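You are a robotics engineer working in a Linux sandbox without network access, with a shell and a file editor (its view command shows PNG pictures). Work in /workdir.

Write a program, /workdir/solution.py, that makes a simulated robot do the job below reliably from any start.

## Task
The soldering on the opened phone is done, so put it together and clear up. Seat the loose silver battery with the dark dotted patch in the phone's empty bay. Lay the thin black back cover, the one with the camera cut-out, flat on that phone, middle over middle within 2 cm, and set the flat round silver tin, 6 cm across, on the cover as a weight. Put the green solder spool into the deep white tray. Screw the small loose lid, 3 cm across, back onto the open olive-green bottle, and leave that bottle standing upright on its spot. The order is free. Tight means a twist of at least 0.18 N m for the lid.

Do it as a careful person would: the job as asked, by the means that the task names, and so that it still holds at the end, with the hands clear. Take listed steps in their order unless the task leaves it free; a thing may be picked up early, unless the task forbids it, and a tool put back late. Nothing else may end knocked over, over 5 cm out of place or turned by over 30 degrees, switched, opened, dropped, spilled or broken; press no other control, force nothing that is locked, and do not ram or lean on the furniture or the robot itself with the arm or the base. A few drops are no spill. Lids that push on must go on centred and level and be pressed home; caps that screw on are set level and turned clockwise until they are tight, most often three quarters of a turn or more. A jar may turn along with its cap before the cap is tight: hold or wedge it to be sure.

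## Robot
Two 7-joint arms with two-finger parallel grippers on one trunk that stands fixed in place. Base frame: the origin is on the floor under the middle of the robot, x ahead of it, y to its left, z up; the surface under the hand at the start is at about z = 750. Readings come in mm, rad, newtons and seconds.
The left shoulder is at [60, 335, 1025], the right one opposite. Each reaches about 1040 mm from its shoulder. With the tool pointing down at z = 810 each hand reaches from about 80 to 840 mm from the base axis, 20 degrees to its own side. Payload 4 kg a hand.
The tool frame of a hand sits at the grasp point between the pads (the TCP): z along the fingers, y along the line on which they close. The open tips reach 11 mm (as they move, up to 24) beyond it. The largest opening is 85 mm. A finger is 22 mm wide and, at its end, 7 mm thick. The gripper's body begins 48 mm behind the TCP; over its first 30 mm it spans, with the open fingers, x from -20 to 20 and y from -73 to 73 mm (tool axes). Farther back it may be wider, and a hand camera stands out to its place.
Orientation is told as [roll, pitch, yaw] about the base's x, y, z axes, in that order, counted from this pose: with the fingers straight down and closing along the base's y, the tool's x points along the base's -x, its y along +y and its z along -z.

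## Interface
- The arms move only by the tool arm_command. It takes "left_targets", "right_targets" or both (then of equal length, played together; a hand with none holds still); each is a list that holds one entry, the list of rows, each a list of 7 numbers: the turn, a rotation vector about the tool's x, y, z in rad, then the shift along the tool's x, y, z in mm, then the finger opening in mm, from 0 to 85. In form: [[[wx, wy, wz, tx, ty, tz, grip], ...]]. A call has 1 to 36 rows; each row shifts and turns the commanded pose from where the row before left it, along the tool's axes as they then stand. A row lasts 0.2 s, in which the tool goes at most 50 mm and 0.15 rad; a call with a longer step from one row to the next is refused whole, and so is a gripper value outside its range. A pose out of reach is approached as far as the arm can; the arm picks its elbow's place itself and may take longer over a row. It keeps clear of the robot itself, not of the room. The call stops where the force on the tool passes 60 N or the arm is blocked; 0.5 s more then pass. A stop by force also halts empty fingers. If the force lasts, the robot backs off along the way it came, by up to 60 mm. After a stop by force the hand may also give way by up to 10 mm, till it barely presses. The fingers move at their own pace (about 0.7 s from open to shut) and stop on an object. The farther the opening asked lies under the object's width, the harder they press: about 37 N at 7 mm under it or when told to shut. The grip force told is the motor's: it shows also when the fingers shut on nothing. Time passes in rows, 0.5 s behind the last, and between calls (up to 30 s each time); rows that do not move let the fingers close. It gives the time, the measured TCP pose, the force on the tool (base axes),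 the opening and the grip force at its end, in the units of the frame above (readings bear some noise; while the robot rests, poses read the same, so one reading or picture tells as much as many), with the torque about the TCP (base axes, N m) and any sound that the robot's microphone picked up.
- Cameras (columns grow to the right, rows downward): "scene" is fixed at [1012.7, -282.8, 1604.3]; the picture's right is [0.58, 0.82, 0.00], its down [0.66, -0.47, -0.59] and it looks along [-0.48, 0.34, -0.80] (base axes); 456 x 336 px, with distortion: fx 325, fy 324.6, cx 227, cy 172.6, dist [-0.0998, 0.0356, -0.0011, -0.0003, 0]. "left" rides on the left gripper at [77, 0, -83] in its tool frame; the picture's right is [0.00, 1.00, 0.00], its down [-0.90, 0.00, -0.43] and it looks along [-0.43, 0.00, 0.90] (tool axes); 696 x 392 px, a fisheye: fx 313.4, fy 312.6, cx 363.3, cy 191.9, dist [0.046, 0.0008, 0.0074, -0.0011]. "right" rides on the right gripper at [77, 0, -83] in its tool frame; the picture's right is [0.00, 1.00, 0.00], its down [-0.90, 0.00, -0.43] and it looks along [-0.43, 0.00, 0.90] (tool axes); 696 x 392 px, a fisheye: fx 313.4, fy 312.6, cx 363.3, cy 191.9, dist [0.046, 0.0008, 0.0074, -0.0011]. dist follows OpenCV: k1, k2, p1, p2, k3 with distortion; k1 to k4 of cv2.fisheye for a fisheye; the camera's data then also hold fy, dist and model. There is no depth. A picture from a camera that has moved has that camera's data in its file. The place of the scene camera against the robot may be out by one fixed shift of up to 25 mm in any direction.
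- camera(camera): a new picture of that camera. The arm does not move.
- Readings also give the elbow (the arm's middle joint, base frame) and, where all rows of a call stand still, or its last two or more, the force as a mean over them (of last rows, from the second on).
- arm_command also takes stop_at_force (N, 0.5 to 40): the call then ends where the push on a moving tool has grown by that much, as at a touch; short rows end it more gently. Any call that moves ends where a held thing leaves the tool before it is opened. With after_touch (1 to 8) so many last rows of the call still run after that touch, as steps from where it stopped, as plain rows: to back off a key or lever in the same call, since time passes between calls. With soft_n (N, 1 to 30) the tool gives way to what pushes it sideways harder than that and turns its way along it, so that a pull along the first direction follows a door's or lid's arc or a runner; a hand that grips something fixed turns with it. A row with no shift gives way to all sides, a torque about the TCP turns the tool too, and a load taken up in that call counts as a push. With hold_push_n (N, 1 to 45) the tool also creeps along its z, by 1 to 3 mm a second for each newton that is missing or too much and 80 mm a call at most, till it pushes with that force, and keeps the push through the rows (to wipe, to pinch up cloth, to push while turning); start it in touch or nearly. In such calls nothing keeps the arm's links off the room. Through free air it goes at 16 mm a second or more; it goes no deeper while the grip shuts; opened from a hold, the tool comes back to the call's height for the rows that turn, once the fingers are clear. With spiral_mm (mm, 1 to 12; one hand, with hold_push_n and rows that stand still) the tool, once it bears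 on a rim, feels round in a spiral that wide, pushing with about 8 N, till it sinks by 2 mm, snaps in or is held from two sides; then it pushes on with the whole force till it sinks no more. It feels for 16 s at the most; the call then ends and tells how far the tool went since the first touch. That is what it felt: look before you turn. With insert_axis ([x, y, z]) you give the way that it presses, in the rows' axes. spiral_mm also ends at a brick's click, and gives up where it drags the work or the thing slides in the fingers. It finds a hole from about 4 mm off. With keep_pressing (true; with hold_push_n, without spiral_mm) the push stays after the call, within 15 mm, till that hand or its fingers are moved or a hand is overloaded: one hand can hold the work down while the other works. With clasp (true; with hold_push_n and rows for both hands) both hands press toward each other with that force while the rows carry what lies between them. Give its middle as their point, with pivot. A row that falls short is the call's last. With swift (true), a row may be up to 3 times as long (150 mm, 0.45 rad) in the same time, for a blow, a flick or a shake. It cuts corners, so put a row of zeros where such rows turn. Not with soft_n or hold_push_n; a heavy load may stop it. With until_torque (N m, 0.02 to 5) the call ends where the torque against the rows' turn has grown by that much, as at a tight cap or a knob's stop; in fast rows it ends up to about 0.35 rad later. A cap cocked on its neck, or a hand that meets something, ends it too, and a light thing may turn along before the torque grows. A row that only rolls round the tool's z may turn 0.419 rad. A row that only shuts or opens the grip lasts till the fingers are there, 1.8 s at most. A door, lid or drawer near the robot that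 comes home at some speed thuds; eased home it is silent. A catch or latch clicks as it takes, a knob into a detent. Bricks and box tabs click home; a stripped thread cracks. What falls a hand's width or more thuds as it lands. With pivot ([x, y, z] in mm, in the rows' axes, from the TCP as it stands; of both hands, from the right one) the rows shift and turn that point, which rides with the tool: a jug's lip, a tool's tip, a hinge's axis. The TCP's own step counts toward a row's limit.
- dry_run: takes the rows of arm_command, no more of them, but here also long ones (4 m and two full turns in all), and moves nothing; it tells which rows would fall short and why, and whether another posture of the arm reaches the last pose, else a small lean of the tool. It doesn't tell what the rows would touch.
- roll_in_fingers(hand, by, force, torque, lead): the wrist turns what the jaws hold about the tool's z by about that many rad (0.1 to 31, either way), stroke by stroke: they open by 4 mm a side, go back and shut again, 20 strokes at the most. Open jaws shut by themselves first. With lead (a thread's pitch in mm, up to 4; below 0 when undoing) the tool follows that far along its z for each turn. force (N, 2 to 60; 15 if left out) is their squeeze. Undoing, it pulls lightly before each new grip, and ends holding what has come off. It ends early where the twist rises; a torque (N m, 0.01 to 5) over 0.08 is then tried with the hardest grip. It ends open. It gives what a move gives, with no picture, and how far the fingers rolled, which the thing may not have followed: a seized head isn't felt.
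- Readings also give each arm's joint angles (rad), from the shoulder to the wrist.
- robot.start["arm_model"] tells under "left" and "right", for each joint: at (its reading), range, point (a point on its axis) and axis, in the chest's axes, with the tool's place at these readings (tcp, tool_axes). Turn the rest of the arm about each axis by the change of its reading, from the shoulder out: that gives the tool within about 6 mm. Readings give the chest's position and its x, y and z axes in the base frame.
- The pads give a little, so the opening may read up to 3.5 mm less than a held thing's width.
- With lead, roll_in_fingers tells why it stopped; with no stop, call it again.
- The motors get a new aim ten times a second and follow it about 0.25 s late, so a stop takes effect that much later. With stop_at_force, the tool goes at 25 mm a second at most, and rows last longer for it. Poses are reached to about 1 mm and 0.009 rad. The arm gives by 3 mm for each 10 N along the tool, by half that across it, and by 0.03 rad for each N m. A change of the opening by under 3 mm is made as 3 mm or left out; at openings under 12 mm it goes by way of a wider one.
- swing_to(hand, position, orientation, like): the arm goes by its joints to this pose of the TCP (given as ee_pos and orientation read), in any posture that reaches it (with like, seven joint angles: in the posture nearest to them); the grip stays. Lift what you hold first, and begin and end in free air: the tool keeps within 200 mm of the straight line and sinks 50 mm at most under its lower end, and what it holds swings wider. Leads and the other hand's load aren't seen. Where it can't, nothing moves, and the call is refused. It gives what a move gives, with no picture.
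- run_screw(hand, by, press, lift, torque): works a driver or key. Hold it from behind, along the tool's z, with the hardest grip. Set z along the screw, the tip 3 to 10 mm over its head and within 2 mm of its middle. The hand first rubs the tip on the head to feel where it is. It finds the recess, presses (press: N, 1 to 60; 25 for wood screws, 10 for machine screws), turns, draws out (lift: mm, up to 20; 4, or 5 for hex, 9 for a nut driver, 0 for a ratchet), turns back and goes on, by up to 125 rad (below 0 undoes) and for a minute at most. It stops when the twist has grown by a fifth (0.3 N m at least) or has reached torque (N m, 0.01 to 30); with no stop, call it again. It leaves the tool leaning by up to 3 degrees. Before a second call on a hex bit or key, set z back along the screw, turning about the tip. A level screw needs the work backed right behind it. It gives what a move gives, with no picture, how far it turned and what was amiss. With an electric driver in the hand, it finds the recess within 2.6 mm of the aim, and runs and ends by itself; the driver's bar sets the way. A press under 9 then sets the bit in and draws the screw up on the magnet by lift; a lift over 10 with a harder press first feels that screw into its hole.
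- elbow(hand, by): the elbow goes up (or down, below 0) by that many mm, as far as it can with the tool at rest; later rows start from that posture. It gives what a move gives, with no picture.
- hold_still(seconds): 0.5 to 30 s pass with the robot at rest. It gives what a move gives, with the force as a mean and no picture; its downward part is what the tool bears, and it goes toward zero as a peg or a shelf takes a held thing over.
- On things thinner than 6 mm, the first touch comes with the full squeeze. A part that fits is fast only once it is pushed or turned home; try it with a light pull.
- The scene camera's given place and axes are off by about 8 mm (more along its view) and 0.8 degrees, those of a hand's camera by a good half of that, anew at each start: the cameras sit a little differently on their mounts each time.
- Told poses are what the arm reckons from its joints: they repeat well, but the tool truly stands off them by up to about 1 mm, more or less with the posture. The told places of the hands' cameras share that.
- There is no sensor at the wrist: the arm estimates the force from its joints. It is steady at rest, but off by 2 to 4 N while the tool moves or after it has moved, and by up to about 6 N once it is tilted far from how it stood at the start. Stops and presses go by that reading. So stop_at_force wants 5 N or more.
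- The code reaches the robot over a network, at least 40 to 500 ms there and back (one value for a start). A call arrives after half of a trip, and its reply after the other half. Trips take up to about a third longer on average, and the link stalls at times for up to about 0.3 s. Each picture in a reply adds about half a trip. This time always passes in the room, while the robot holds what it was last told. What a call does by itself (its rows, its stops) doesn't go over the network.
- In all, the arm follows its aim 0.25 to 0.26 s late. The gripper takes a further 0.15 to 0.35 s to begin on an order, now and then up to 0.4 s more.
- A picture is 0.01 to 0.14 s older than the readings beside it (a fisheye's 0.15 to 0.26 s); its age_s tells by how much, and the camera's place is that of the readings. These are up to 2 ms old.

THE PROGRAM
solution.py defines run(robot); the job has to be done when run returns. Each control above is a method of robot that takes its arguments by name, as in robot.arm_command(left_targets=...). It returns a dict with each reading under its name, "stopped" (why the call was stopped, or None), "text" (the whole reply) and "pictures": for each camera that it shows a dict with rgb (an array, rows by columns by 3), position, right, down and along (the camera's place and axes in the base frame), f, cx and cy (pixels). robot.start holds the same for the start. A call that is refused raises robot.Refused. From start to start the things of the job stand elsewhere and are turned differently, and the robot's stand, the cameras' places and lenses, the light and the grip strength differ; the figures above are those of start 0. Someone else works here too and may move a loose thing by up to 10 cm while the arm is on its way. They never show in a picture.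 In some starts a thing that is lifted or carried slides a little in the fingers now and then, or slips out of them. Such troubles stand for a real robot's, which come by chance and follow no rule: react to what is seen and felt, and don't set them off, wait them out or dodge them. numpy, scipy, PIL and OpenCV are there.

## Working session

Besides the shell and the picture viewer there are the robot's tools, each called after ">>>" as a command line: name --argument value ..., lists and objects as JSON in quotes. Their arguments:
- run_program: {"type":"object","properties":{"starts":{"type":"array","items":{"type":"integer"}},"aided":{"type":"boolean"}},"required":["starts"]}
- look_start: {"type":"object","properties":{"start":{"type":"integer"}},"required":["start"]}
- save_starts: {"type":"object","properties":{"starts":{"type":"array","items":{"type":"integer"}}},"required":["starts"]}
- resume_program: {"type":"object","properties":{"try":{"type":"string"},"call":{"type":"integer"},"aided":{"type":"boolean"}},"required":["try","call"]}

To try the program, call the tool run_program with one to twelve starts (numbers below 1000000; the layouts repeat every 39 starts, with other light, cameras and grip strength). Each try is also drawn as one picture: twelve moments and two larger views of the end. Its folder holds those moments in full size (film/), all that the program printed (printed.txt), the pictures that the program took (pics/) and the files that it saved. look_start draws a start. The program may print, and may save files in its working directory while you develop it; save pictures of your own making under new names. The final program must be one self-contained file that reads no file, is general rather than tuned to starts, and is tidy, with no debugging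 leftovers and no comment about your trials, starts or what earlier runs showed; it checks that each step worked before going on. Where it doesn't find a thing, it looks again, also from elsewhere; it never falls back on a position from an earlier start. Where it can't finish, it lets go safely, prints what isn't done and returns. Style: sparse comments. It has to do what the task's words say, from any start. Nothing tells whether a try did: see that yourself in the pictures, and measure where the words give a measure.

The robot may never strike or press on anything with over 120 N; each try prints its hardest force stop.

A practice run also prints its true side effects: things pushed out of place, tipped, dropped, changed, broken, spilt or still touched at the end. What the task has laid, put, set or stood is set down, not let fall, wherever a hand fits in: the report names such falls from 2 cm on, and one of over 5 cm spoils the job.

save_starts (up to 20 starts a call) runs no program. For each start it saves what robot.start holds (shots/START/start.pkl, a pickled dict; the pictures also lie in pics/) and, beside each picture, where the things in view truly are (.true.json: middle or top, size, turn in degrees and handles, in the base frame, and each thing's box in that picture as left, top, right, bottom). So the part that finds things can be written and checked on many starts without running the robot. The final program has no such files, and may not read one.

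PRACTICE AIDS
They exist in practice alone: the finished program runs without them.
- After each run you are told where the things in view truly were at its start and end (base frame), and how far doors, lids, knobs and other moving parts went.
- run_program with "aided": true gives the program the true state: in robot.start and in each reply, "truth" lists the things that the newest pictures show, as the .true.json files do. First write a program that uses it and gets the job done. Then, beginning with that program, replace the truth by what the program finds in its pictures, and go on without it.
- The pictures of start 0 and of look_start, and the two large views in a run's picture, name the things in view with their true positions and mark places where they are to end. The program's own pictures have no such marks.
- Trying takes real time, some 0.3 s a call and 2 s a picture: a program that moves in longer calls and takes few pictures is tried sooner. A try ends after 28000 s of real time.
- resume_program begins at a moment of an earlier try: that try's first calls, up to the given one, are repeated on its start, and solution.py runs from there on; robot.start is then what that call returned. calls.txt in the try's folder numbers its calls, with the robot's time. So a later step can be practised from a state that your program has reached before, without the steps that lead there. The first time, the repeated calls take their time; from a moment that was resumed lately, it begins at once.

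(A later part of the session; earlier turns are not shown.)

>>> run_program --starts '[157,158,159,160,161,162,163,164,165,166]' --aided false

```text
start 157: the program ran to its end; ended at 414 s after 218 calls; force stops 0; side effects: none; picture: runs/053_start157/film.png
truly, at the start (base frame, mm): phone battery middle [539.0, 216.0, 754.0], turned -82.0 degrees; phone battery bay top [374.0, -55.0, 755.0], turned -90.0 degrees; back cover middle [500.0, 54.0, 765.0], turned -85.0 degrees; opened phone middle [374.0, -36.0, 756.0], turned -90.0 degrees; alcohol pad tin middle [649.0, 206.0, 757.0], turned 101.0 degrees; solder spool middle [431.0, 209.0, 765.0], turned 4.0 degrees; white tray top [679.0, -183.0, 753.0], turned -90.0 degrees; flux bottle middle [843.0, 47.0, 791.0], turned -82.0 degrees; lamp head middle [421.0, -280.0, 1115.0], turned to -0.0 degrees (shut 0.0, open 50.0); mouse pad middle [455.0, 265.0, 751.0], turned -90.0 degrees; secondary mouse button middle [405.0, 309.0, 771.0], turned to -0.0 degrees (shut 0.0, open 2.0); mouse wheel middle [403.0, 326.0, 777.0], turned to -0.0 degrees (shut 0.0, open 360.0); primary mouse button middle [406.0, 343.0, 771.0], turned to -0.0 degrees (shut 0.0, open 2.0); connector bracket middle [383.0, 204.0, 753.0], turned -140.0 degrees; connector bracket middle [386.0, 192.0, 753.0], turned 25.0 degrees; job sheet middle [464.0, 340.0, 752.0], its own corners [[405.0, 405.0, 750.0], [384.0, 303.0, 752.0], [522.0, 275.0, 752.0], [543.0, 377.0, 752.0]], 100% lying open
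truly, at the end (base frame, mm): back cover middle [373.0, -38.0, 762.0], turned -89.0 degrees; solder spool middle [680.0, -183.0, 767.0], turned 43.0 degrees; white tray top [679.0, -183.0, 753.0], turned -90.0 degrees; flux bottle middle [844.0, 48.0, 791.0], turned -80.0 degrees; lid middle [844.0, 48.0, 831.0], turned 121.0 degrees; lid middle [950.0, 100.0, 860.0], turned -90.0 degrees; alcohol bottle middle [950.0, 100.0, 806.0], turned -90.0 degrees; cleaning sponge middle [750.0, 200.0, 761.0]; small plastic cup middle [950.0, 0.0, 770.0], turned -90.0 degrees; desolder wick reel middle [592.0, 50.0, 766.0], turned -80.0 degrees; needle cap middle [961.0, 247.0, 798.0], turned -90.0 degrees; big plastic cup middle [950.0, -100.0, 785.0], turned -90.0 degrees; needle bottle middle [950.0, 230.0, 774.0], turned -90.0 degrees; board holder middle [565.0, 74.0, 764.0], turned -90.0 degrees; rosin pot middle [579.0, -32.0, 758.0], turned -90.0 degrees; eject pin middle [850.0, -181.0, 753.0], turned -90.0 degrees
truly, parts that move: lamp head turns from 0 (shut) to 50 (open) degrees: -0 at the start, -0 to -0 on the way, -0 at the end; secondary mouse button turns from 0 (shut) to 2 (open) degrees: -0 at the start, -0 to -0 on the way, -0 at the end; mouse wheel turns from 0 (shut) to 360 (open) degrees: -0 at the start, -0 to -0 on the way, -0 at the end; primary mouse button turns from 0 (shut) to 2 (open) degrees: -0 at the start, -0 to -0 on the way, -0 at the end; holder jaw slides from 0 (shut) to 35 (open) mm: -0 at the start, -0 to -0 on the way, -0 at the end; heating plate switch slides from 0 (shut) to 8 (open) mm: -0 at the start, -0 to -0 on the way, -0 at the end; heat dial turns from 0 (shut) to 180 (open) degrees: 0 at the start, 0 to 0 on the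 way, 0 at the end; fan switch slides from 0 (shut) to 6 (open) mm: -0 at the start, -0 to -0 on the way, -0 at the end
All done.

start 158: the program ran to its end; ended at 336 s after 176 calls; force stops 0; side effects: none; picture: runs/053_start158/film.png
truly, at the start (base frame, mm): phone battery middle [547.0, 253.0, 754.0], turned 176.0 degrees; phone battery bay top [374.0, -5.0, 755.0], turned -90.0 degrees; back cover middle [500.0, 103.0, 765.0], turned -85.0 degrees; opened phone middle [374.0, 13.0, 756.0], turned -90.0 degrees; alcohol pad tin middle [687.0, 53.0, 757.0], turned 158.0 degrees; solder spool middle [447.0, 255.0, 765.0], turned 75.0 degrees; white tray top [778.0, -167.0, 753.0], turned -88.0 degrees; flux bottle middle [690.0, 227.0, 791.0], turned -172.0 degrees; lamp head middle [421.0, -230.0, 1115.0], turned to -0.0 degrees (shut 0.0, open 50.0); gooseneck lamp middle [461.0, -281.0, 947.0], turned -90.0 degrees; crumpled tissue middle [504.0, -72.0, 763.0]; fan rotor middle [493.0, -208.0, 782.0], turned to 0.0 degrees (shut 0.0, open 360.0); precision screwdriver middle [409.0, -133.0, 762.0], turned 15.0 degrees; tweezers middle [420.0, -128.0, 755.0], turned -130.0 degrees; tweezers leg middle [428.0, -125.0, 755.0], turned to -0.0 degrees (shut 0.0, open 4.0); opening pick middle [451.0, -54.0, 753.0], turned -123.0 degrees
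truly, at the end (base frame, mm): back cover middle [374.0, 13.0, 762.0], turned -89.0 degrees; opened phone middle [374.0, 13.0, 756.0], turned -90.0 degrees; solder spool middle [779.0, -166.0, 767.0], turned 131.0 degrees; white tray top [778.0, -167.0, 753.0], turned -88.0 degrees; flux bottle middle [688.0, 225.0, 791.0], turned 177.0 degrees; lid middle [688.0, 225.0, 831.0], turned 109.0 degrees; cleaning sponge middle [750.0, 250.0, 761.0]; toothbrush middle [755.0, 390.0, 758.0], turned -86.0 degrees; mouse pad middle [456.0, 315.0, 751.0], turned -90.0 degrees; job sheet middle [464.0, 390.0, 752.0], its own corners [[405.0, 455.0, 750.0], [385.0, 352.0, 752.0], [522.0, 324.0, 752.0], [543.0, 427.0, 752.0]], 100% lying open; board holder middle [565.0, 124.0, 764.0], turned -90.0 degrees; desolder wick reel middle [593.0, 100.0, 766.0], turned -80.0 degrees; heating plate switch middle [595.0, 520.0, 773.0], slid to -0.0 (shut 0.0, open 8.0); secondary mouse button middle [405.0, 359.0, 771.0], turned to -0.0 degrees (shut 0.0, open 2.0); mouse wheel middle [404.0, 376.0, 777.0], turned to -0.0 degrees (shut 0.0, open 360.0); primary mouse button middle [406.0, 393.0, 771.0], turned to -0.0 degrees (shut 0.0, open 2.0)
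truly, parts that move: lamp head turns from 0 (shut) to 50 (open) degrees: -0 at the start, -0 to -0 on the way, -0 at the end; fan rotor turns from 0 (shut) to 360 (open) degrees: 0 at the start, 0 to 0 on the way, 0 at the end; tweezers leg turns from 0 (shut) to 4 (open) degrees: -0 at the start, -0 to -0 on the way, -0 at the end; mouse wheel turns from 0 (shut) to 360 (open) degrees: -0 at the start, -0 to -0 on the way, -0 at the end; secondary mouse button turns from 0 (shut) to 2 (open) degrees: -0 at the start, -0 to -0 on the way, -0 at the end; primary mouse button turns from 0 (shut) to 2 (open) degrees: -0 at the start, -0 to -0 on the way, -0 at the end; heating plate switch slides from 0 (shut) to 8 (open) mm: -0 at the start, -0 to -0 on the way, -0 at the end; holder jaw slides from 0 (shut) to 35 (open) mm: -0 at the start, -0 to -0 on the way, -0 at the end
All done.

start 159: the program ran to its end; ended at 541 s after 302 calls; force stops 0; side effects: none; picture: runs/053_start159/film.png
truly, at the start (base frame, mm): phone battery middle [600.0, 230.0, 754.0], turned -90.0 degrees; phone battery bay top [424.0, -55.0, 755.0], turned -90.0 degrees; back cover middle [550.0, 53.0, 765.0], turned -85.0 degrees; opened phone middle [424.0, -37.0, 756.0], turned -90.0 degrees; alcohol pad tin middle [807.0, 124.0, 757.0], turned -71.0 degrees; solder spool middle [489.0, 213.0, 765.0], turned -89.0 degrees; white tray top [771.0, -150.0, 753.0], turned -105.0 degrees; flux bottle middle [876.0, 247.0, 791.0], turned -40.0 degrees; lamp head middle [471.0, -280.0, 1115.0], turned to -0.0 degrees (shut 0.0, open 50.0); gooseneck lamp middle [511.0, -331.0, 947.0], turned -90.0 degrees; secondary mouse button middle [455.0, 309.0,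 771.0], turned to -0.0 degrees (shut 0.0, open 2.0); primary mouse button middle [456.0, 343.0, 771.0], turned to -0.0 degrees (shut 0.0, open 2.0); computer mouse middle [426.0, 326.0, 771.0], turned -91.0 degrees; precision screwdriver middle [459.0, -183.0, 762.0], turned 15.0 degrees; mouse pad middle [506.0, 265.0, 751.0], turned -90.0 degrees; tweezers middle [470.0, -178.0, 755.0], turned -130.0 degrees
truly, at the end (base frame, mm): phone battery bay top [424.0, -56.0, 755.0], turned -90.0 degrees; back cover middle [429.0, -34.0, 762.0], turned -87.0 degrees; opened phone middle [424.0, -37.0, 756.0], turned -90.0 degrees; alcohol pad tin middle [426.0, -33.0, 770.0], turned -57.0 degrees; solder spool middle [771.0, -150.0, 767.0], turned -77.0 degrees; white tray top [771.0, -150.0, 753.0], turned -105.0 degrees; flux bottle middle [877.0, 245.0, 791.0], turned -52.0 degrees; lid middle [877.0, 245.0, 831.0], turned 119.0 degrees; cleaning sponge middle [800.0, 200.0, 761.0]; toothbrush middle [805.0, 340.0, 758.0], turned -86.0 degrees; needle cap middle [1011.0, 247.0, 798.0], turned -90.0 degrees; needle bottle middle [1000.0, 230.0, 774.0], turned -90.0 degrees; lid middle [1000.0, 100.0, 860.0], turned -90.0 degrees; alcohol bottle middle [1000.0, 100.0, 806.0], turned -90.0 degrees; lamp head middle [471.0, -280.0, 1115.0], turned to -0.0 degrees (shut 0.0, open 50.0); desolder wick reel middle [643.0, 50.0, 766.0], turned -80.0 degrees
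truly, parts that move: lamp head turns from 0 (shut) to 50 (open) degrees: -0 at the start, -0 to -0 on the way, -0 at the end; secondary mouse button turns from 0 (shut) to 2 (open) degrees: -0 at the start, -0 to -0 on the way, -0 at the end; primary mouse button turns from 0 (shut) to 2 (open) degrees: -0 at the start, -0 to -0 on the way, -0 at the end; mouse wheel turns from 0 (shut) to 360 (open) degrees: -0 at the start, -0 to -0 on the way, -0 at the end; holder jaw slides from 0 (shut) to 35 (open) mm: -0 at the start, -0 to -0 on the way, -0 at the end; heating plate switch slides from 0 (shut) to 8 (open) mm: -0 at the start, -0 to -0 on the way, -0 at the end; heat dial turns from 0 (shut) to 180 (open) degrees: 0 at the start, 0 to 0 on the way, 0 at the end; tweezers leg turns from 0 (shut) to 4 (open) degrees: -0 at the start, -0 to -0 on the way, -0 at the end
seat_battery: the left arm did not get there (stopped in row 4 (left hand): the held thing left the tool; the commanded pose is now the measured one)
lay_cover: the left arm did not get there (stopped in row 7 (left hand): the held thing left the tool; the commanded pose is now the measured one)
weigh_cover: the left arm did not get there (stopped in row 4 (left hand): the held thing left the tool; the commanded pose is now the measured one)
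close_bottle: the left arm did not get there (stopped in row 3 (left hand): the held thing left the tool; the commanded pose is now the measured one)
All done.

start 160: the program ran to its end; ended at 437 s after 225 calls; force stops 0; side effects: none; picture: runs/053_start160/film.png
truly, at the start (base frame, mm): phone battery middle [600.0, 280.0, 754.0], turned -90.0 degrees; phone battery bay top [424.0, -5.0, 755.0], turned -90.0 degrees; back cover middle [550.0, 104.0, 765.0], turned -85.0 degrees; opened phone middle [424.0, 14.0, 756.0], turned -90.0 degrees; alcohol pad tin middle [930.0, 275.0, 757.0], turned 63.0 degrees; solder spool middle [390.0, 275.0, 765.0], turned 128.0 degrees; white tray top [796.0, -39.0, 753.0], turned 90.0 degrees; flux bottle middle [796.0, 153.0, 791.0], turned 148.0 degrees; lamp head middle [471.0, -230.0, 1115.0], turned to -0.0 degrees (shut 0.0, open 50.0); mouse wheel middle [453.0, 376.0, 777.0], turned to -0.0 degrees (shut 0.0, open 360.0); secondary mouse button middle [455.0, 359.0, 771.0], turned to -0.0 degrees (shut 0.0, open 2.0); primary mouse button middle [456.0, 393.0, 771.0], turned to -0.0 degrees (shut 0.0, open 2.0); computer mouse middle [425.0, 377.0, 771.0], turned -91.0 degrees; job sheet middle [514.0, 390.0, 752.0], its own corners [[455.0, 455.0, 750.0], [434.0, 353.0, 752.0], [572.0, 325.0, 752.0], [593.0, 427.0, 752.0]], 100% lying open; mouse pad middle [505.0, 315.0, 751.0], turned -90.0 degrees; gooseneck lamp middle [511.0, -280.0, 947.0], turned -90.0 degrees
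truly, at the end (base frame, mm): back cover middle [423.0, 13.0, 762.0], turned -90.0 degrees; opened phone middle [423.0, 13.0, 756.0], turned -90.0 degrees; alcohol pad tin middle [425.0, 13.0, 770.0], turned 5.0 degrees; solder spool middle [795.0, -37.0, 767.0], turned 47.0 degrees; white tray top [796.0, -39.0, 753.0], turned 90.0 degrees; flux bottle middle [797.0, 153.0, 791.0], turned 171.0 degrees; lid middle [797.0, 153.0, 831.0], turned -180.0 degrees; cleaning sponge middle [800.0, 250.0, 761.0]; desolder wick reel middle [642.0, 100.0, 766.0], turned -80.0 degrees; board holder middle [615.0, 124.0, 764.0], turned -90.0 degrees; holder jaw middle [615.0, 84.0, 767.0], slid to -0.0 (shut 0.0, open 35.0); rosin pot middle [629.0, 18.0, 758.0], turned -90.0 degrees; lid middle [1000.0, 150.0, 860.0], turned -90.0 degrees; white tray middle [796.0, -39.0, 766.0], turned 90.0 degrees; lamp head middle [471.0, -230.0, 1115.0], turned to -0.0 degrees (shut 0.0, open 50.0); alcohol bottle middle [1000.0, 150.0, 806.0], turned -90.0 degrees
truly, parts that move: lamp head turns from 0 (shut) to 50 (open) degrees: -0 at the start, -0 to -0 on the way, -0 at the end; mouse wheel turns from 0 (shut) to 360 (open) degrees: -0 at the start, -0 to -0 on the way, -0 at the end; secondary mouse button turns from 0 (shut) to 2 (open) degrees: -0 at the start, -0 to -0 on the way, -0 at the end; primary mouse button turns from 0 (shut) to 2 (open) degrees: -0 at the start, -0 to -0 on the way, -0 at the end; tweezers leg turns from 0 (shut) to 4 (open) degrees: -0 at the start, -0 to -0 on the way, -0 at the end; holder jaw slides from 0 (shut) to 35 (open) mm: -0 at the start, -0 to -0 on the way, -0 at the end; heat dial turns from 0 (shut) to 180 (open) degrees: 0 at the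 start, 0 to 0 on the way, 0 at the end; heating plate switch slides from 0 (shut) to 8 (open) mm: -0 at the start, -0 to -0 on the way, -0 at the end
All done.

start 161: the program ran to its end; ended at 1118 s after 600 calls; force stops 0; side effects: none; picture: runs/053_start161/film.png
truly, at the start (base frame, mm): phone battery middle [548.0, 194.0, 754.0], turned 0.0 degrees; phone battery bay top [374.0, -55.0, 755.0], turned -90.0 degrees; back cover middle [500.0, 53.0, 765.0], turned -85.0 degrees; opened phone middle [374.0, -37.0, 756.0], turned -90.0 degrees; alcohol pad tin middle [832.0, 115.0, 757.0], turned 82.0 degrees; solder spool middle [439.0, 211.0, 765.0], turned 180.0 degrees; white tray top [728.0, -199.0, 753.0], turned 80.0 degrees; flux bottle middle [664.0, 198.0, 791.0], turned 153.0 degrees; lamp head middle [421.0, -280.0, 1115.0], turned to -0.0 degrees (shut 0.0, open 50.0); mouse wheel middle [404.0, 326.0, 777.0], turned to -0.0 degrees (shut 0.0, open 360.0); secondary mouse button middle [405.0, 309.0, 771.0], turned to -0.0 degrees (shut 0.0, open 2.0); primary mouse button middle [406.0, 343.0, 771.0], turned to -0.0 degrees (shut 0.0, open 2.0); computer mouse middle [376.0, 326.0, 771.0], turned -91.0 degrees; crumpled tissue middle [504.0, -122.0, 763.0]; job sheet middle [464.0, 340.0, 752.0], its own corners [[405.0, 405.0, 750.0], [385.0, 302.0, 752.0], [522.0, 274.0, 752.0], [543.0, 377.0, 752.0]], 100% lying open; opening pick middle [451.0, -104.0, 753.0], turned -123.0 degrees
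truly, at the end (base frame, mm): phone battery middle [554.0, 182.0, 754.0], turned 0.0 degrees; phone battery bay top [374.0, -55.0, 755.0], turned -90.0 degrees; back cover middle [498.0, 54.0, 765.0], turned -86.0 degrees; opened phone middle [374.0, -37.0, 756.0], turned -90.0 degrees; alcohol pad tin middle [832.0, 115.0, 757.0], turned 82.0 degrees; solder spool middle [727.0, -199.0, 767.0], turned -141.0 degrees; white tray top [728.0, -199.0, 753.0], turned 80.0 degrees; flux bottle middle [663.0, 199.0, 791.0], turned 147.0 degrees; lid middle [663.0, 199.0, 831.0], turned 121.0 degrees; mouse pad middle [456.0, 266.0, 751.0], turned -90.0 degrees; job sheet middle [464.0, 340.0, 752.0], its own corners [[405.0, 405.0, 750.0], [385.0, 302.0, 752.0], [522.0, 275.0, 752.0], [543.0, 377.0, 752.0]], 100% lying open; cleaning sponge middle [750.0, 200.0, 761.0]; secondary mouse button middle [405.0, 309.0, 771.0], turned to -0.0 degrees (shut 0.0, open 2.0); toothbrush middle [755.0, 340.0, 758.0], turned -86.0 degrees; primary mouse button middle [406.0, 343.0, 771.0], turned to -0.0 degrees (shut 0.0, open 2.0); board holder middle [566.0, 73.0, 764.0], turned -90.0 degrees
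truly, parts that move: lamp head turns from 0 (shut) to 50 (open) degrees: -0 at the start, -0 to -0 on the way, -0 at the end; mouse wheel turns from 0 (shut) to 360 (open) degrees: -0 at the start, -0 to -0 on the way, -0 at the end; secondary mouse button turns from 0 (shut) to 2 (open) degrees: -0 at the start, -0 to -0 on the way, -0 at the end; primary mouse button turns from 0 (shut) to 2 (open) degrees: -0 at the start, -0 to -0 on the way, -0 at the end; heating plate switch slides from 0 (shut) to 8 (open) mm: -0 at the start, -0 to -0 on the way, -0 at the end; holder jaw slides from 0 (shut) to 35 (open) mm: -0 at the start, -0 to -0 on the way, -0 at the end; heat dial turns from 0 (shut) to 180 (open) degrees: 0 at the start, 0 to 0 on the way, 0 at the end; fan switch slides from 0 (shut) to 6 (open) mm: -0 at the start, -0 to -0 on the way, -0 at the end
seat_battery: the fingers did not get round the battery
seat_battery: the fingers did not get round the battery
seat_battery: the fingers did not get round the battery
seat_battery: the fingers did not get round the battery
seat_battery: the fingers did not get round the battery
seat_battery: the fingers did not get round the battery
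seat_battery: the fingers did not get round the battery
seat_battery: the fingers did not get round the battery
seat_battery: the fingers did not get round the battery
seat_battery: the fingers did not get round the battery
seat_battery: the fingers did not get round the battery
seat_battery: the fingers did not get round the battery
Not done: battery into its bay; cover onto the phone; tin onto the cover

start 162: the program ran to its end; ended at 636 s after 302 calls; force stops 0; side effects: none; picture: runs/053_start162/film.png
truly, at the start (base frame, mm): phone battery middle [599.0, 254.0, 754.0], turned -175.0 degrees; phone battery bay top [392.0, 48.0, 756.0], turned 85.0 degrees; back cover middle [550.0, 103.0, 765.0], turned -85.0 degrees; opened phone middle [390.0, 30.0, 757.0], turned 85.0 degrees; alcohol pad tin middle [893.0, 342.0, 757.0], turned 2.0 degrees; solder spool middle [489.0, 284.0, 765.0], turned -93.0 degrees; white tray top [785.0, -75.0, 753.0], turned 67.0 degrees; flux bottle middle [875.0, 223.0, 791.0], turned 73.0 degrees; lamp head middle [471.0, -230.0, 1115.0], turned to -0.0 degrees (shut 0.0, open 50.0); primary mouse button middle [456.0, 393.0, 771.0], turned to -0.0 degrees (shut 0.0, open 2.0); secondary mouse button middle [455.0, 359.0, 771.0], turned to -0.0 degrees (shut 0.0, open 2.0); computer mouse middle [426.0, 376.0, 771.0], turned -91.0 degrees; job sheet middle [514.0, 390.0, 752.0], its own corners [[455.0, 455.0, 750.0], [435.0, 352.0, 752.0], [572.0, 324.0, 752.0], [593.0, 427.0, 752.0]], 100% lying open; mouse pad middle [506.0, 315.0, 751.0], turned -90.0 degrees; mobile phone middle [470.0, 560.0, 754.0], turned -82.0 degrees; heating plate switch middle [645.0, 520.0, 773.0], slid to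 -0.0 (shut 0.0, open 8.0)
truly, at the end (base frame, mm): phone battery bay top [390.0, 48.0, 756.0], turned 85.0 degrees; back cover middle [389.0, 29.0, 763.0], turned 86.0 degrees; opened phone middle [389.0, 29.0, 757.0], turned 85.0 degrees; alcohol pad tin middle [386.0, 29.0, 771.0], turned -62.0 degrees; solder spool middle [783.0, -77.0, 767.0], turned -76.0 degrees; white tray top [785.0, -75.0, 753.0], turned 67.0 degrees; flux bottle middle [876.0, 222.0, 791.0], turned 29.0 degrees; lid middle [876.0, 222.0, 831.0], turned 148.0 degrees; cleaning sponge middle [800.0, 250.0, 761.0]; lid middle [1000.0, 150.0, 860.0], turned -90.0 degrees; needle cap middle [1011.0, 297.0, 798.0], turned -90.0 degrees; alcohol bottle middle [1000.0, 150.0, 806.0], turned -90.0 degrees; needle bottle middle [1000.0, 280.0, 774.0], turned -90.0 degrees; toothbrush middle [805.0, 390.0, 758.0], turned -86.0 degrees; desolder wick reel middle [643.0, 100.0, 766.0], turned -80.0 degrees; board holder middle [615.0, 124.0, 764.0], turned -90.0 degrees
truly, parts that move: lamp head turns from 0 (shut) to 50 (open) degrees: -0 at the start, -0 to -0 on the way, -0 at the end; primary mouse button turns from 0 (shut) to 2 (open) degrees: -0 at the start, -0 to -0 on the way, -0 at the end; secondary mouse button turns from 0 (shut) to 2 (open) degrees: -0 at the start, -0 to -0 on the way, -0 at the end; heating plate switch slides from 0 (shut) to 8 (open) mm: -0 at the start, -0 to -0 on the way, -0 at the end; mouse wheel turns from 0 (shut) to 360 (open) degrees: -0 at the start, -0 to -0 on the way, -0 at the end; tweezers leg turns from 0 (shut) to 4 (open) degrees: -0 at the start, -0 to -0 on the way, -0 at the end; holder jaw slides from 0 (shut) to 35 (open) mm: -0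 at the start, -0 to -0 on the way, -0 at the end; heat dial turns from 0 (shut) to 180 (open) degrees: 0 at the start, 0 to 0 on the way, 0 at the end
seat_battery: the left arm did not get there (stopped in row 4 (left hand): the held thing left the tool; the commanded pose is now the measured one)
lay_cover: the left arm did not get there (stopped in row 16 (left hand): the held thing left the tool; the commanded pose is now the measured one)
lay_cover: the left arm did not get there (stopped in row 7 (left hand): the held thing left the tool; the commanded pose is now the measured one)
close_bottle: the left arm did not get there (stopped in row 19 (left hand): the held thing left the tool; the commanded pose is now the measured one)
All done.

start 163: the program ran to its end; ended at 446 s after 217 calls; force stops 0; side effects: none; picture: runs/053_start163/film.png
truly, at the start (base frame, mm): phone battery middle [559.0, 267.0, 754.0], turned 144.0 degrees; phone battery bay top [424.0, -5.0, 755.0], turned -90.0 degrees; back cover middle [550.0, 104.0, 765.0], turned -85.0 degrees; opened phone middle [424.0, 14.0, 756.0], turned -90.0 degrees; alcohol pad tin middle [820.0, 100.0, 757.0], turned 86.0 degrees; solder spool middle [384.0, 277.0, 765.0], turned -14.0 degrees; white tray top [729.0, -133.0, 753.0], turned -90.0 degrees; flux bottle middle [890.0, 176.0, 791.0], turned -171.0 degrees; lamp head middle [471.0, -230.0, 1115.0], turned to -0.0 degrees (shut 0.0, open 50.0); mouse wheel middle [453.0, 376.0, 777.0], turned to -0.0 degrees (shut 0.0, open 360.0); secondary mouse button middle [455.0, 359.0, 771.0], turned to -0.0 degrees (shut 0.0, open 2.0); primary mouse button middle [456.0, 393.0, 771.0], turned to -0.0 degrees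 (shut 0.0, open 2.0); mouse pad middle [505.0, 315.0, 751.0], turned -90.0 degrees; computer mouse middle [425.0, 377.0, 771.0], turned -91.0 degrees; job sheet middle [514.0, 390.0, 752.0], its own corners [[455.0, 455.0, 750.0], [434.0, 353.0, 752.0], [572.0, 325.0, 752.0], [593.0, 427.0, 752.0]], 100% lying open; gooseneck lamp middle [511.0, -280.0, 947.0], turned -90.0 degrees
truly, at the end (base frame, mm): phone battery bay top [424.0, -5.0, 755.0], turned -90.0 degrees; back cover middle [424.0, 14.0, 762.0], turned -90.0 degrees; opened phone middle [424.0, 14.0, 756.0], turned -90.0 degrees; alcohol pad tin middle [423.0, 11.0, 770.0], turned 61.0 degrees; solder spool middle [726.0, -133.0, 767.0], turned -99.0 degrees; white tray top [729.0, -133.0, 753.0], turned -90.0 degrees; flux bottle middle [891.0, 175.0, 791.0], turned 176.0 degrees; lid middle [891.0, 175.0, 831.0], turned 173.0 degrees; cleaning sponge middle [800.0, 250.0, 761.0]; lid middle [1000.0, 150.0, 860.0], turned -90.0 degrees; alcohol bottle middle [1000.0, 150.0, 806.0], turned -90.0 degrees; needle cap middle [1011.0, 297.0, 798.0], turned -90.0 degrees; needle bottle middle [1000.0, 280.0, 774.0], turned -90.0 degrees; desolder wick reel middle [642.0, 100.0, 766.0], turned -80.0 degrees; small plastic cup middle [1000.0, 50.0, 770.0], turned -90.0 degrees; toothbrush middle [805.0, 390.0, 758.0], turned -86.0 degrees
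truly, parts that move: lamp head turns from 0 (shut) to 50 (open) degrees: -0 at the start, -0 to -0 on the way, -0 at the end; mouse wheel turns from 0 (shut) to 360 (open) degrees: -0 at the start, -0 to -0 on the way, -0 at the end; secondary mouse button turns from 0 (shut) to 2 (open) degrees: -0 at the start, -0 to -0 on the way, -0 at the end; primary mouse button turns from 0 (shut) to 2 (open) degrees: -0 at the start, -0 to -0 on the way, -0 at the end; tweezers leg turns from 0 (shut) to 4 (open) degrees: -0 at the start, -0 to -0 on the way, -0 at the end; holder jaw slides from 0 (shut) to 35 (open) mm: -0 at the start, -0 to -0 on the way, -0 at the end; heating plate switch slides from 0 (shut) to 8 (open) mm: -0 at the start, -0 to -0 on the way, -0 at the end; heat dial turns from 0 (shut) to 180 (open) degrees: 0 at the start, 0 to 0 on the way, 0 at the end
All done.

start 164: the program ran to its end; ended at 411 s after 219 calls; force stops 0; side effects: none; picture: runs/053_start164/film.png
truly, at the start (base frame, mm): phone battery middle [600.0, 230.0, 754.0], turned -90.0 degrees; phone battery bay top [424.0, -55.0, 755.0], turned -90.0 degrees; back cover middle [550.0, 54.0, 765.0], turned -85.0 degrees; opened phone middle [424.0, -36.0, 756.0], turned -90.0 degrees; alcohol pad tin middle [808.0, 74.0, 757.0], turned -130.0 degrees; solder spool middle [506.0, 193.0, 765.0], turned -106.0 degrees; white tray top [807.0, -208.0, 753.0], turned -80.0 degrees; flux bottle middle [746.0, 178.0, 791.0], turned 97.0 degrees; lamp head middle [471.0, -280.0, 1115.0], turned to -0.0 degrees (shut 0.0, open 50.0); secondary mouse button middle [455.0, 309.0, 771.0], turned to -0.0 degrees (shut 0.0, open 2.0); mouse wheel middle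 [453.0, 326.0, 777.0], turned to -0.0 degrees (shut 0.0, open 360.0); mouse pad middle [505.0, 265.0, 751.0], turned -90.0 degrees; primary mouse button middle [456.0, 343.0, 771.0], turned to -0.0 degrees (shut 0.0, open 2.0); opening pick middle [501.0, -104.0, 753.0], turned -123.0 degrees; computer mouse middle [425.0, 327.0, 771.0], turned -91.0 degrees; silicone repair mat middle [507.0, -77.0, 753.0], turned -90.0 degrees
truly, at the end (base frame, mm): phone battery bay top [424.0, -55.0, 755.0], turned -90.0 degrees; back cover middle [424.0, -37.0, 762.0], turned -89.0 degrees; opened phone middle [424.0, -37.0, 756.0], turned -90.0 degrees; alcohol pad tin middle [425.0, -38.0, 770.0], turned -156.0 degrees; solder spool middle [809.0, -207.0, 767.0], turned -55.0 degrees; white tray top [807.0, -208.0, 753.0], turned -80.0 degrees; flux bottle middle [747.0, 177.0, 791.0], turned 79.0 degrees; lid middle [747.0, 177.0, 831.0], turned 116.0 degrees; cleaning sponge middle [800.0, 200.0, 761.0]; desolder wick reel middle [642.0, 50.0, 766.0], turned -80.0 degrees; board holder middle [615.0, 74.0, 764.0], turned -90.0 degrees; toothbrush middle [805.0, 340.0, 758.0], turned -86.0 degrees; mouse pad middle [506.0, 265.0, 751.0], turned -90.0 degrees; sim card middle [619.0, -4.0, 753.0], turned -98.0 degrees; phone case middle [512.0, 57.0, 758.0], turned -85.0 degrees; rosin pot middle [629.0, -32.0, 758.0], turned -90.0 degrees
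truly, parts that move: lamp head turns from 0 (shut) to 50 (open) degrees: -0 at the start, -0 to -0 on the way, -0 at the end; secondary mouse button turns from 0 (shut) to 2 (open) degrees: -0 at the start, -0 to -0 on the way, -0 at the end; mouse wheel turns from 0 (shut) to 360 (open) degrees: -0 at the start, -0 to -0 on the way, -0 at the end; primary mouse button turns from 0 (shut) to 2 (open) degrees: -0 at the start, -0 to -0 on the way, -0 at the end; holder jaw slides from 0 (shut) to 35 (open) mm: -0 at the start, -0 to -0 on the way, -0 at the end; heating plate switch slides from 0 (shut) to 8 (open) mm: -0 at the start, -0 to -0 on the way, -0 at the end; heat dial turns from 0 (shut) to 180 (open) degrees: 0 at the start, 0 to 0 on the way, 0 at the end; tweezers leg turns from 0 (shut) to 4 (open) degrees: -0 at the start, -0 to -0 on the way, -0 at the end
All done.

start 165: the program ran to its end; ended at 544 s after 257 calls; force stops 0; side effects: none; picture: runs/053_start165/film.png
truly, at the start (base frame, mm): phone battery middle [600.0, 180.0, 754.0], turned -90.0 degrees; phone battery bay top [424.0, -105.0, 755.0], turned -90.0 degrees; back cover middle [550.0, 4.0, 765.0], turned -85.0 degrees; opened phone middle [424.0, -86.0, 756.0], turned -90.0 degrees; alcohol pad tin middle [840.0, -54.0, 757.0], turned 91.0 degrees; solder spool middle [515.0, 178.0, 765.0], turned -117.0 degrees; white tray top [729.0, -233.0, 753.0], turned -90.0 degrees; flux bottle middle [881.0, -132.0, 791.0], turned 19.0 degrees; lamp head middle [471.0, -330.0, 1115.0], turned to -0.0 degrees (shut 0.0, open 50.0); secondary mouse button middle [455.0, 259.0, 771.0], turned to -0.0 degrees (shut 0.0, open 2.0); mouse pad middle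 [505.0, 215.0, 751.0], turned -90.0 degrees; mouse wheel middle [453.0, 276.0, 777.0], turned to -0.0 degrees (shut 0.0, open 360.0); primary mouse button middle [456.0, 293.0, 771.0], turned to -0.0 degrees (shut 0.0, open 2.0); computer mouse middle [425.0, 277.0, 771.0], turned -91.0 degrees; job sheet middle [514.0, 290.0, 752.0], its own corners [[455.0, 355.0, 750.0], [434.0, 253.0, 752.0], [572.0, 225.0, 752.0], [593.0, 327.0, 752.0]], 100% lying open; lid middle [410.0, 50.0, 758.0], turned -90.0 degrees
truly, at the end (base frame, mm): phone battery bay top [423.0, -106.0, 755.0], turned -89.0 degrees; back cover middle [423.0, -88.0, 762.0], turned -90.0 degrees; opened phone middle [423.0, -88.0, 756.0], turned -89.0 degrees; alcohol pad tin middle [421.0, -88.0, 770.0], turned 72.0 degrees; solder spool middle [726.0, -233.0, 767.0], turned -93.0 degrees; white tray top [729.0, -233.0, 753.0], turned -90.0 degrees; flux bottle middle [883.0, -135.0, 791.0], turned 7.0 degrees; lid middle [883.0, -135.0, 831.0], turned 74.0 degrees; eject pin middle [900.0, -231.0, 753.0], turned -90.0 degrees; big plastic cup middle [1000.0, -150.0, 785.0], turned -90.0 degrees; small plastic cup middle [1000.0, -50.0, 770.0], turned -90.0 degrees; white tray middle [729.0, -233.0, 766.0], turned -90.0 degrees; lid middle [1000.0, 50.0, 860.0], turned -90.0 degrees; cap of the black glue tube middle [636.0, -159.0, 770.0], turned 26.0 degrees; alcohol bottle middle [1000.0, 50.0, 806.0], turned -90.0 degrees; rosin pot middle [629.0, -82.0, 758.0], turned -90.0 degrees
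truly, parts that move: lamp head turns from 0 (shut) to 50 (open) degrees: -0 at the start, -0 to -0 on the way, -0 at the end; secondary mouse button turns from 0 (shut) to 2 (open) degrees: -0 at the start, -0 to -0 on the way, -0 at the end; mouse wheel turns from 0 (shut) to 360 (open) degrees: -0 at the start, -0 to -0 on the way, -0 at the end; primary mouse button turns from 0 (shut) to 2 (open) degrees: -0 at the start, -0 to -0 on the way, -0 at the end; heating plate switch slides from 0 (shut) to 8 (open) mm: -0 at the start, -0 to -0 on the way, -0 at the end; holder jaw slides from 0 (shut) to 35 (open) mm: -0 at the start, -0 to -0 on the way, -0 at the end; heat dial turns from 0 (shut) to 180 (open) degrees: 0 at the start, 0 to 0 on the way, 0 at the end; fan rotor turns from 0 (shut) to 360 (open) degrees: 0 at the start, 0 to 0 on the way, 0 at the end
close_bottle: the left arm did not get there (stopped in row 12 (left hand): the held thing left the tool; the commanded pose is now the measured one)
All done.

start 166: the program ran to its end; ended at 423 s after 216 calls; force stops 0; side effects: none; picture: runs/053_start166/film.png
truly, at the start (base frame, mm): phone battery middle [550.0, 280.0, 754.0], turned -90.0 degrees; phone battery bay top [374.0, -5.0, 755.0], turned -90.0 degrees; back cover middle [500.0, 103.0, 765.0], turned -85.0 degrees; opened phone middle [374.0, 13.0, 756.0], turned -90.0 degrees; alcohol pad tin middle [881.0, 291.0, 757.0], turned -121.0 degrees; solder spool middle [432.0, 290.0, 765.0], turned 78.0 degrees; white tray top [721.0, -146.0, 753.0], turned -98.0 degrees; flux bottle middle [821.0, 37.0, 791.0], turned 174.0 degrees; lamp head middle [421.0, -230.0, 1115.0], turned to -0.0 degrees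 (shut 0.0, open 50.0); mouse wheel middle [404.0, 376.0, 777.0], turned to -0.0 degrees (shut 0.0, open 360.0); secondary mouse button middle [405.0, 359.0, 771.0], turned to -0.0 degrees (shut 0.0, open 2.0); primary mouse button middle [406.0, 393.0, 771.0], turned to -0.0 degrees (shut 0.0, open 2.0); mouse pad middle [456.0, 315.0, 751.0], turned -90.0 degrees; computer mouse middle [376.0, 376.0, 771.0], turned -91.0 degrees; job sheet middle [464.0, 390.0, 752.0], its own corners [[405.0, 455.0, 750.0], [385.0, 352.0, 752.0], [522.0, 324.0, 752.0], [543.0, 427.0, 752.0]], 100% lying open; precision screwdriver middle [409.0, -133.0, 762.0], turned 15.0 degrees
truly, at the end (base frame, mm): phone battery bay top [374.0, -5.0, 755.0], turned -90.0 degrees; back cover middle [374.0, 13.0, 762.0], turned -89.0 degrees; opened phone middle [374.0, 13.0, 756.0], turned -90.0 degrees; alcohol pad tin middle [377.0, 11.0, 770.0], turned -163.0 degrees; solder spool middle [721.0, -144.0, 767.0], turned 99.0 degrees; white tray top [721.0, -146.0, 753.0], turned -98.0 degrees; flux bottle middle [822.0, 36.0, 791.0], turned 168.0 degrees; lid middle [822.0, 36.0, 831.0], turned 105.0 degrees; lid middle [950.0, 150.0, 860.0], turned -90.0 degrees; small plastic cup middle [950.0, 50.0, 770.0], turned -90.0 degrees; alcohol bottle middle [950.0, 150.0, 806.0], turned -90.0 degrees; desolder wick reel middle [593.0, 100.0, 766.0], turned -80.0 degrees; big plastic cup middle [950.0, -50.0, 785.0], turned -90.0 degrees; cleaning sponge middle [750.0, 250.0, 761.0]; eject pin middle [850.0, -131.0, 753.0], turned -90.0 degrees; rosin pot middle [579.0, 18.0, 758.0], turned -90.0 degrees
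truly, parts that move: lamp head turns from 0 (shut) to 50 (open) degrees: -0 at the start, -0 to -0 on the way, -0 at the end; mouse wheel turns from 0 (shut) to 360 (open) degrees: -0 at the start, -0 to -0 on the way, -0 at the end; secondary mouse button turns from 0 (shut) to 2 (open) degrees: -0 at the start, -0 to -0 on the way, -0 at the end; primary mouse button turns from 0 (shut) to 2 (open) degrees: -0 at the start, -0 to -0 on the way, -0 at the end; holder jaw slides from 0 (shut) to 35 (open) mm: -0 at the start, -0 to -0 on the way, -0 at the end; tweezers leg turns from 0 (shut) to 4 (open) degrees: -0 at the start, -0 to -0 on the way, -0 at the end; heat dial turns from 0 (shut) to 180 (open) degrees: 0 at the start, 0 to 0 on the way, 0 at the end; heating plate switch slides from 0 (shut) to 8 (open) mm: -0 at the start, -0 to -0 on the way, -0 at the end
All done.
```

View /workdir/runs/053_start161/film.png

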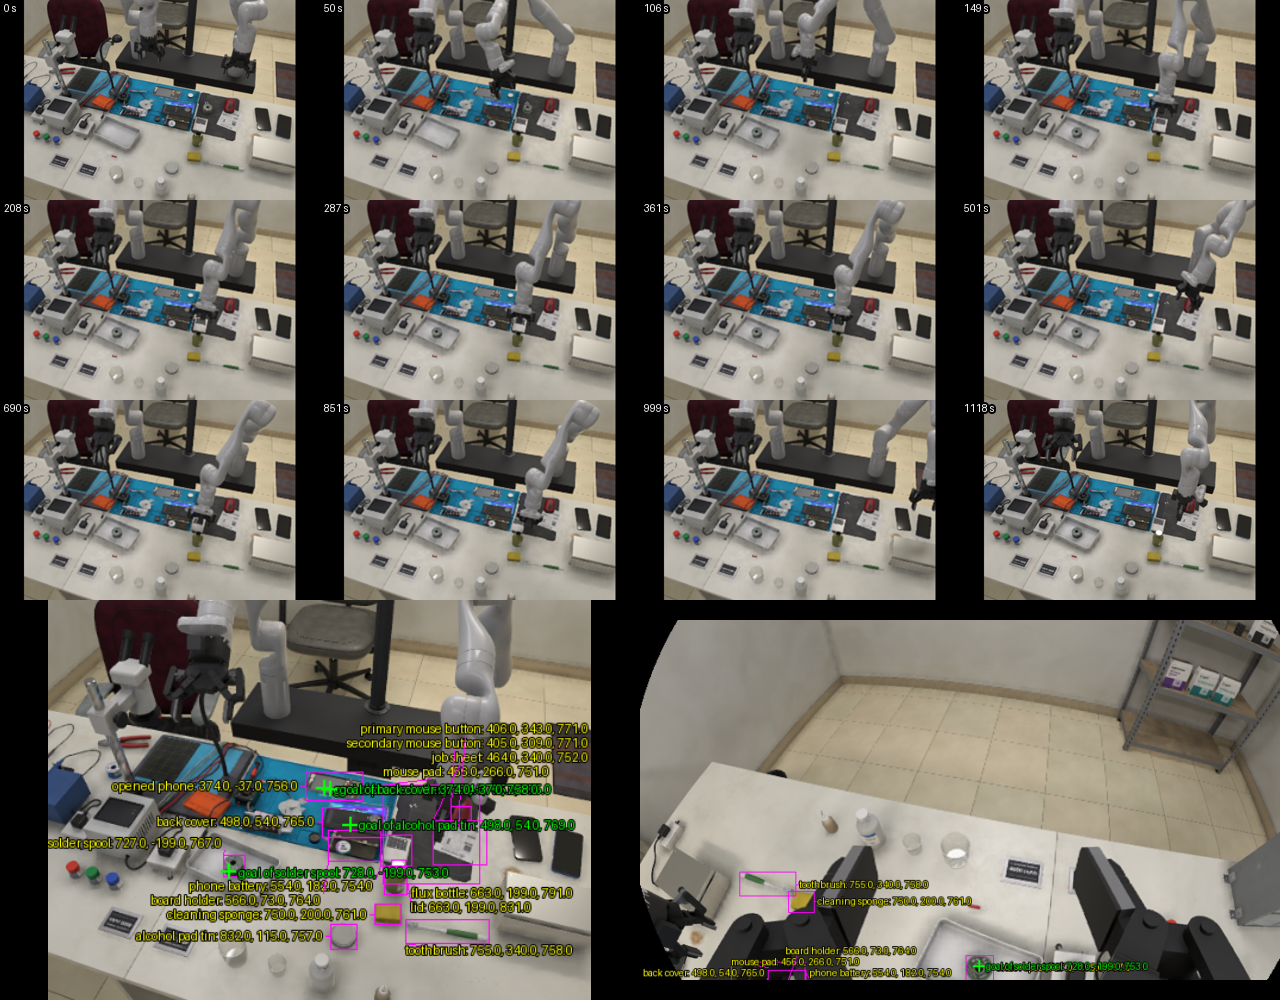

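```bash
cd /workdir; ls runs/053_start161 runs/053_start161/pics | head -60; cat pv.py; sed -n 1,140p runs/053_start161/calls.txt | cut -c1-220
```

```text
runs/053_start161:
calls.txt
film
film.png
pics
printed.txt
solution.py

runs/053_start161/pics:
000_left.json
000_left.png
000_right.json
000_right.png
000_scene.json
000_scene.png
007_left.json
007_left.png
011_left.json
011_left.png
014_left.json
014_left.png
018_left.json
018_left.png
022_left.json
022_left.png
025_left.json
025_left.png
029_left.json
029_left.png
033_left.json
033_left.png
042_left.json
042_left.png
051_left.json
051_left.png
052_left.json
052_left.png
057_left.json
057_left.png
062_left.json
062_left.png
079_left.json
079_left.png
083_left.json
083_left.png
088_left.json
088_left.png
093_left.json
093_left.png
116_left.json
116_left.png
119_left.json
119_left.png
124_left.json
124_left.png
129_left.json
129_left.png
168_left.json
168_left.png
171_left.json
import sys,pickle
from ds import *
def run_views(d):
    L=pickle.load(open(f'runs/{d}/log.pkl','rb')); m,w=pickle.load(open(f'runs/{d}/cal.pkl','rb')); rd={}; out={}
    for i,(n,k,r) in enumerate(L):
        rd={**rd,**{a:b for a,b in r.items() if a.startswith(('left_','right_'))}}
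        if n=='camera' and k['camera']=='left':
            v=View(r['pictures']['left'],rd['left_finger_gap'],m,w); v.rd=rd; v.truth=r.get('truth',[]); out[i]=v
    return out
if __name__=='__main__':
    ims=[]
    for a in sys.argv[1:]:
        d,ids=a.split(':'); V=run_views(d)
        for i in ids.split(','): ims.append(u8(V[int(i)].image*200))
    sheet(ims,2,'v/a.png')
1 1.2 s arm_command
2 8.6 s swing_to
3 24.1 s swing_to
4 25.6 s arm_command
5 25.8 s camera
6 29.4 s arm_command
7 30.7 s arm_command
8 30.9 s camera
9 32.9 s arm_command
10 34.2 s arm_command
11 34.4 s camera
12 36.2 s arm_command
13 37.5 s arm_command
14 37.6 s camera
15 39.9 s arm_command
16 42.0 s arm_command
17 42.1 s camera
18 44.5 s arm_command
19 45.8 s arm_command
20 46.0 s camera
21 49.5 s arm_command
22 50.8 s arm_command
23 51.0 s camera
24 68.7 s arm_command
25 70.2 s arm_command
26 70.4 s camera
27 71.6 s arm_command
28 76.3 s arm_command
29 77.2 s arm_command
30 78.7 s arm_command
31 80.4 s arm_command
32 84.6 s arm_command
33 84.8 s camera
34 86.4 s arm_command
35 88.4 s arm_command
36 89.5 s arm_command
37 92.9 s arm_command
38 94.2 s arm_command
39 95.7 s arm_command
40 96.9 s arm_command
41 97.1 s camera
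42 97.6 s camera
43 99.0 s arm_command
44 101.8 s arm_command
45 103.3 s arm_command
46 103.4 s camera
47 106.3 s arm_command
48 109.6 s arm_command
49 111.1 s arm_command
50 111.3 s camera
51 112.5 s arm_command
52 116.0 s arm_command
53 117.1 s arm_command
54 118.5 s arm_command
55 120.2 s arm_command
56 121.1 s arm_command
57 123.2 s arm_command
58 125.4 s arm_command
59 126.9 s arm_command
60 128.1 s arm_command
61 129.4 s arm_command
62 130.7 s arm_command
63 132.0 s arm_command
64 132.1 s camera
65 134.7 s arm_command
66 136.0 s arm_command
67 136.2 s camera
68 138.8 s arm_command
69 141.3 s arm_command
70 142.8 s arm_command
71 142.9 s camera
72 144.4 s arm_command
73 147.7 s arm_command
74 149.2 s arm_command
75 149.4 s camera
76 151.3 s arm_command
77 154.9 s arm_command
78 156.4 s arm_command
79 158.3 s arm_command
80 159.5 s arm_command
81 162.9 s arm_command
82 163.9 s arm_command
83 165.4 s arm_command
84 166.3 s arm_command
85 167.6 s arm_command
86 169.4 s arm_command
87 170.2 s arm_command
88 171.5 s arm_command
89 173.4 s arm_command
90 174.9 s arm_command
91 176.2 s arm_command
92 177.2 s arm_command
93 178.8 s arm_command
94 180.0 s arm_command
95 180.3 s camera
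96 182.8 s arm_command
97 184.1 s arm_command
98 184.3 s camera
99 187.0 s arm_command
100 189.4 s arm_command
101 190.9 s arm_command
102 191.1 s camera
103 192.4 s arm_command
104 195.7 s arm_command
105 197.2 s arm_command
106 197.3 s camera
107 199.3 s arm_command
108 202.8 s arm_command
109 204.3 s arm_command
110 206.7 s arm_command
111 207.9 s arm_command
112 211.3 s arm_command
113 212.2 s arm_command
114 213.7 s arm_command
115 215.5 s arm_command
116 216.5 s arm_command
117 218.0 s arm_command
118 219.7 s arm_command
119 221.3 s arm_command
120 222.6 s arm_command
121 225.1 s arm_command
122 229.0 s arm_command
123 231.2 s arm_command
124 233.3 s arm_command
125 234.1 s arm_command
126 235.5 s arm_command
127 236.8 s arm_command
128 237.8 s arm_command
129 239.3 s arm_command
130 240.4 s arm_command
131 243.9 s arm_command
132 247.4 s arm_command
133 248.7 s arm_command
134 251.6 s arm_command
135 253.0 s arm_command
136 255.1 s arm_command
137 256.0 s arm_command
138 257.5 s arm_command
139 258.8 s arm_command
140 259.0 s camera
```

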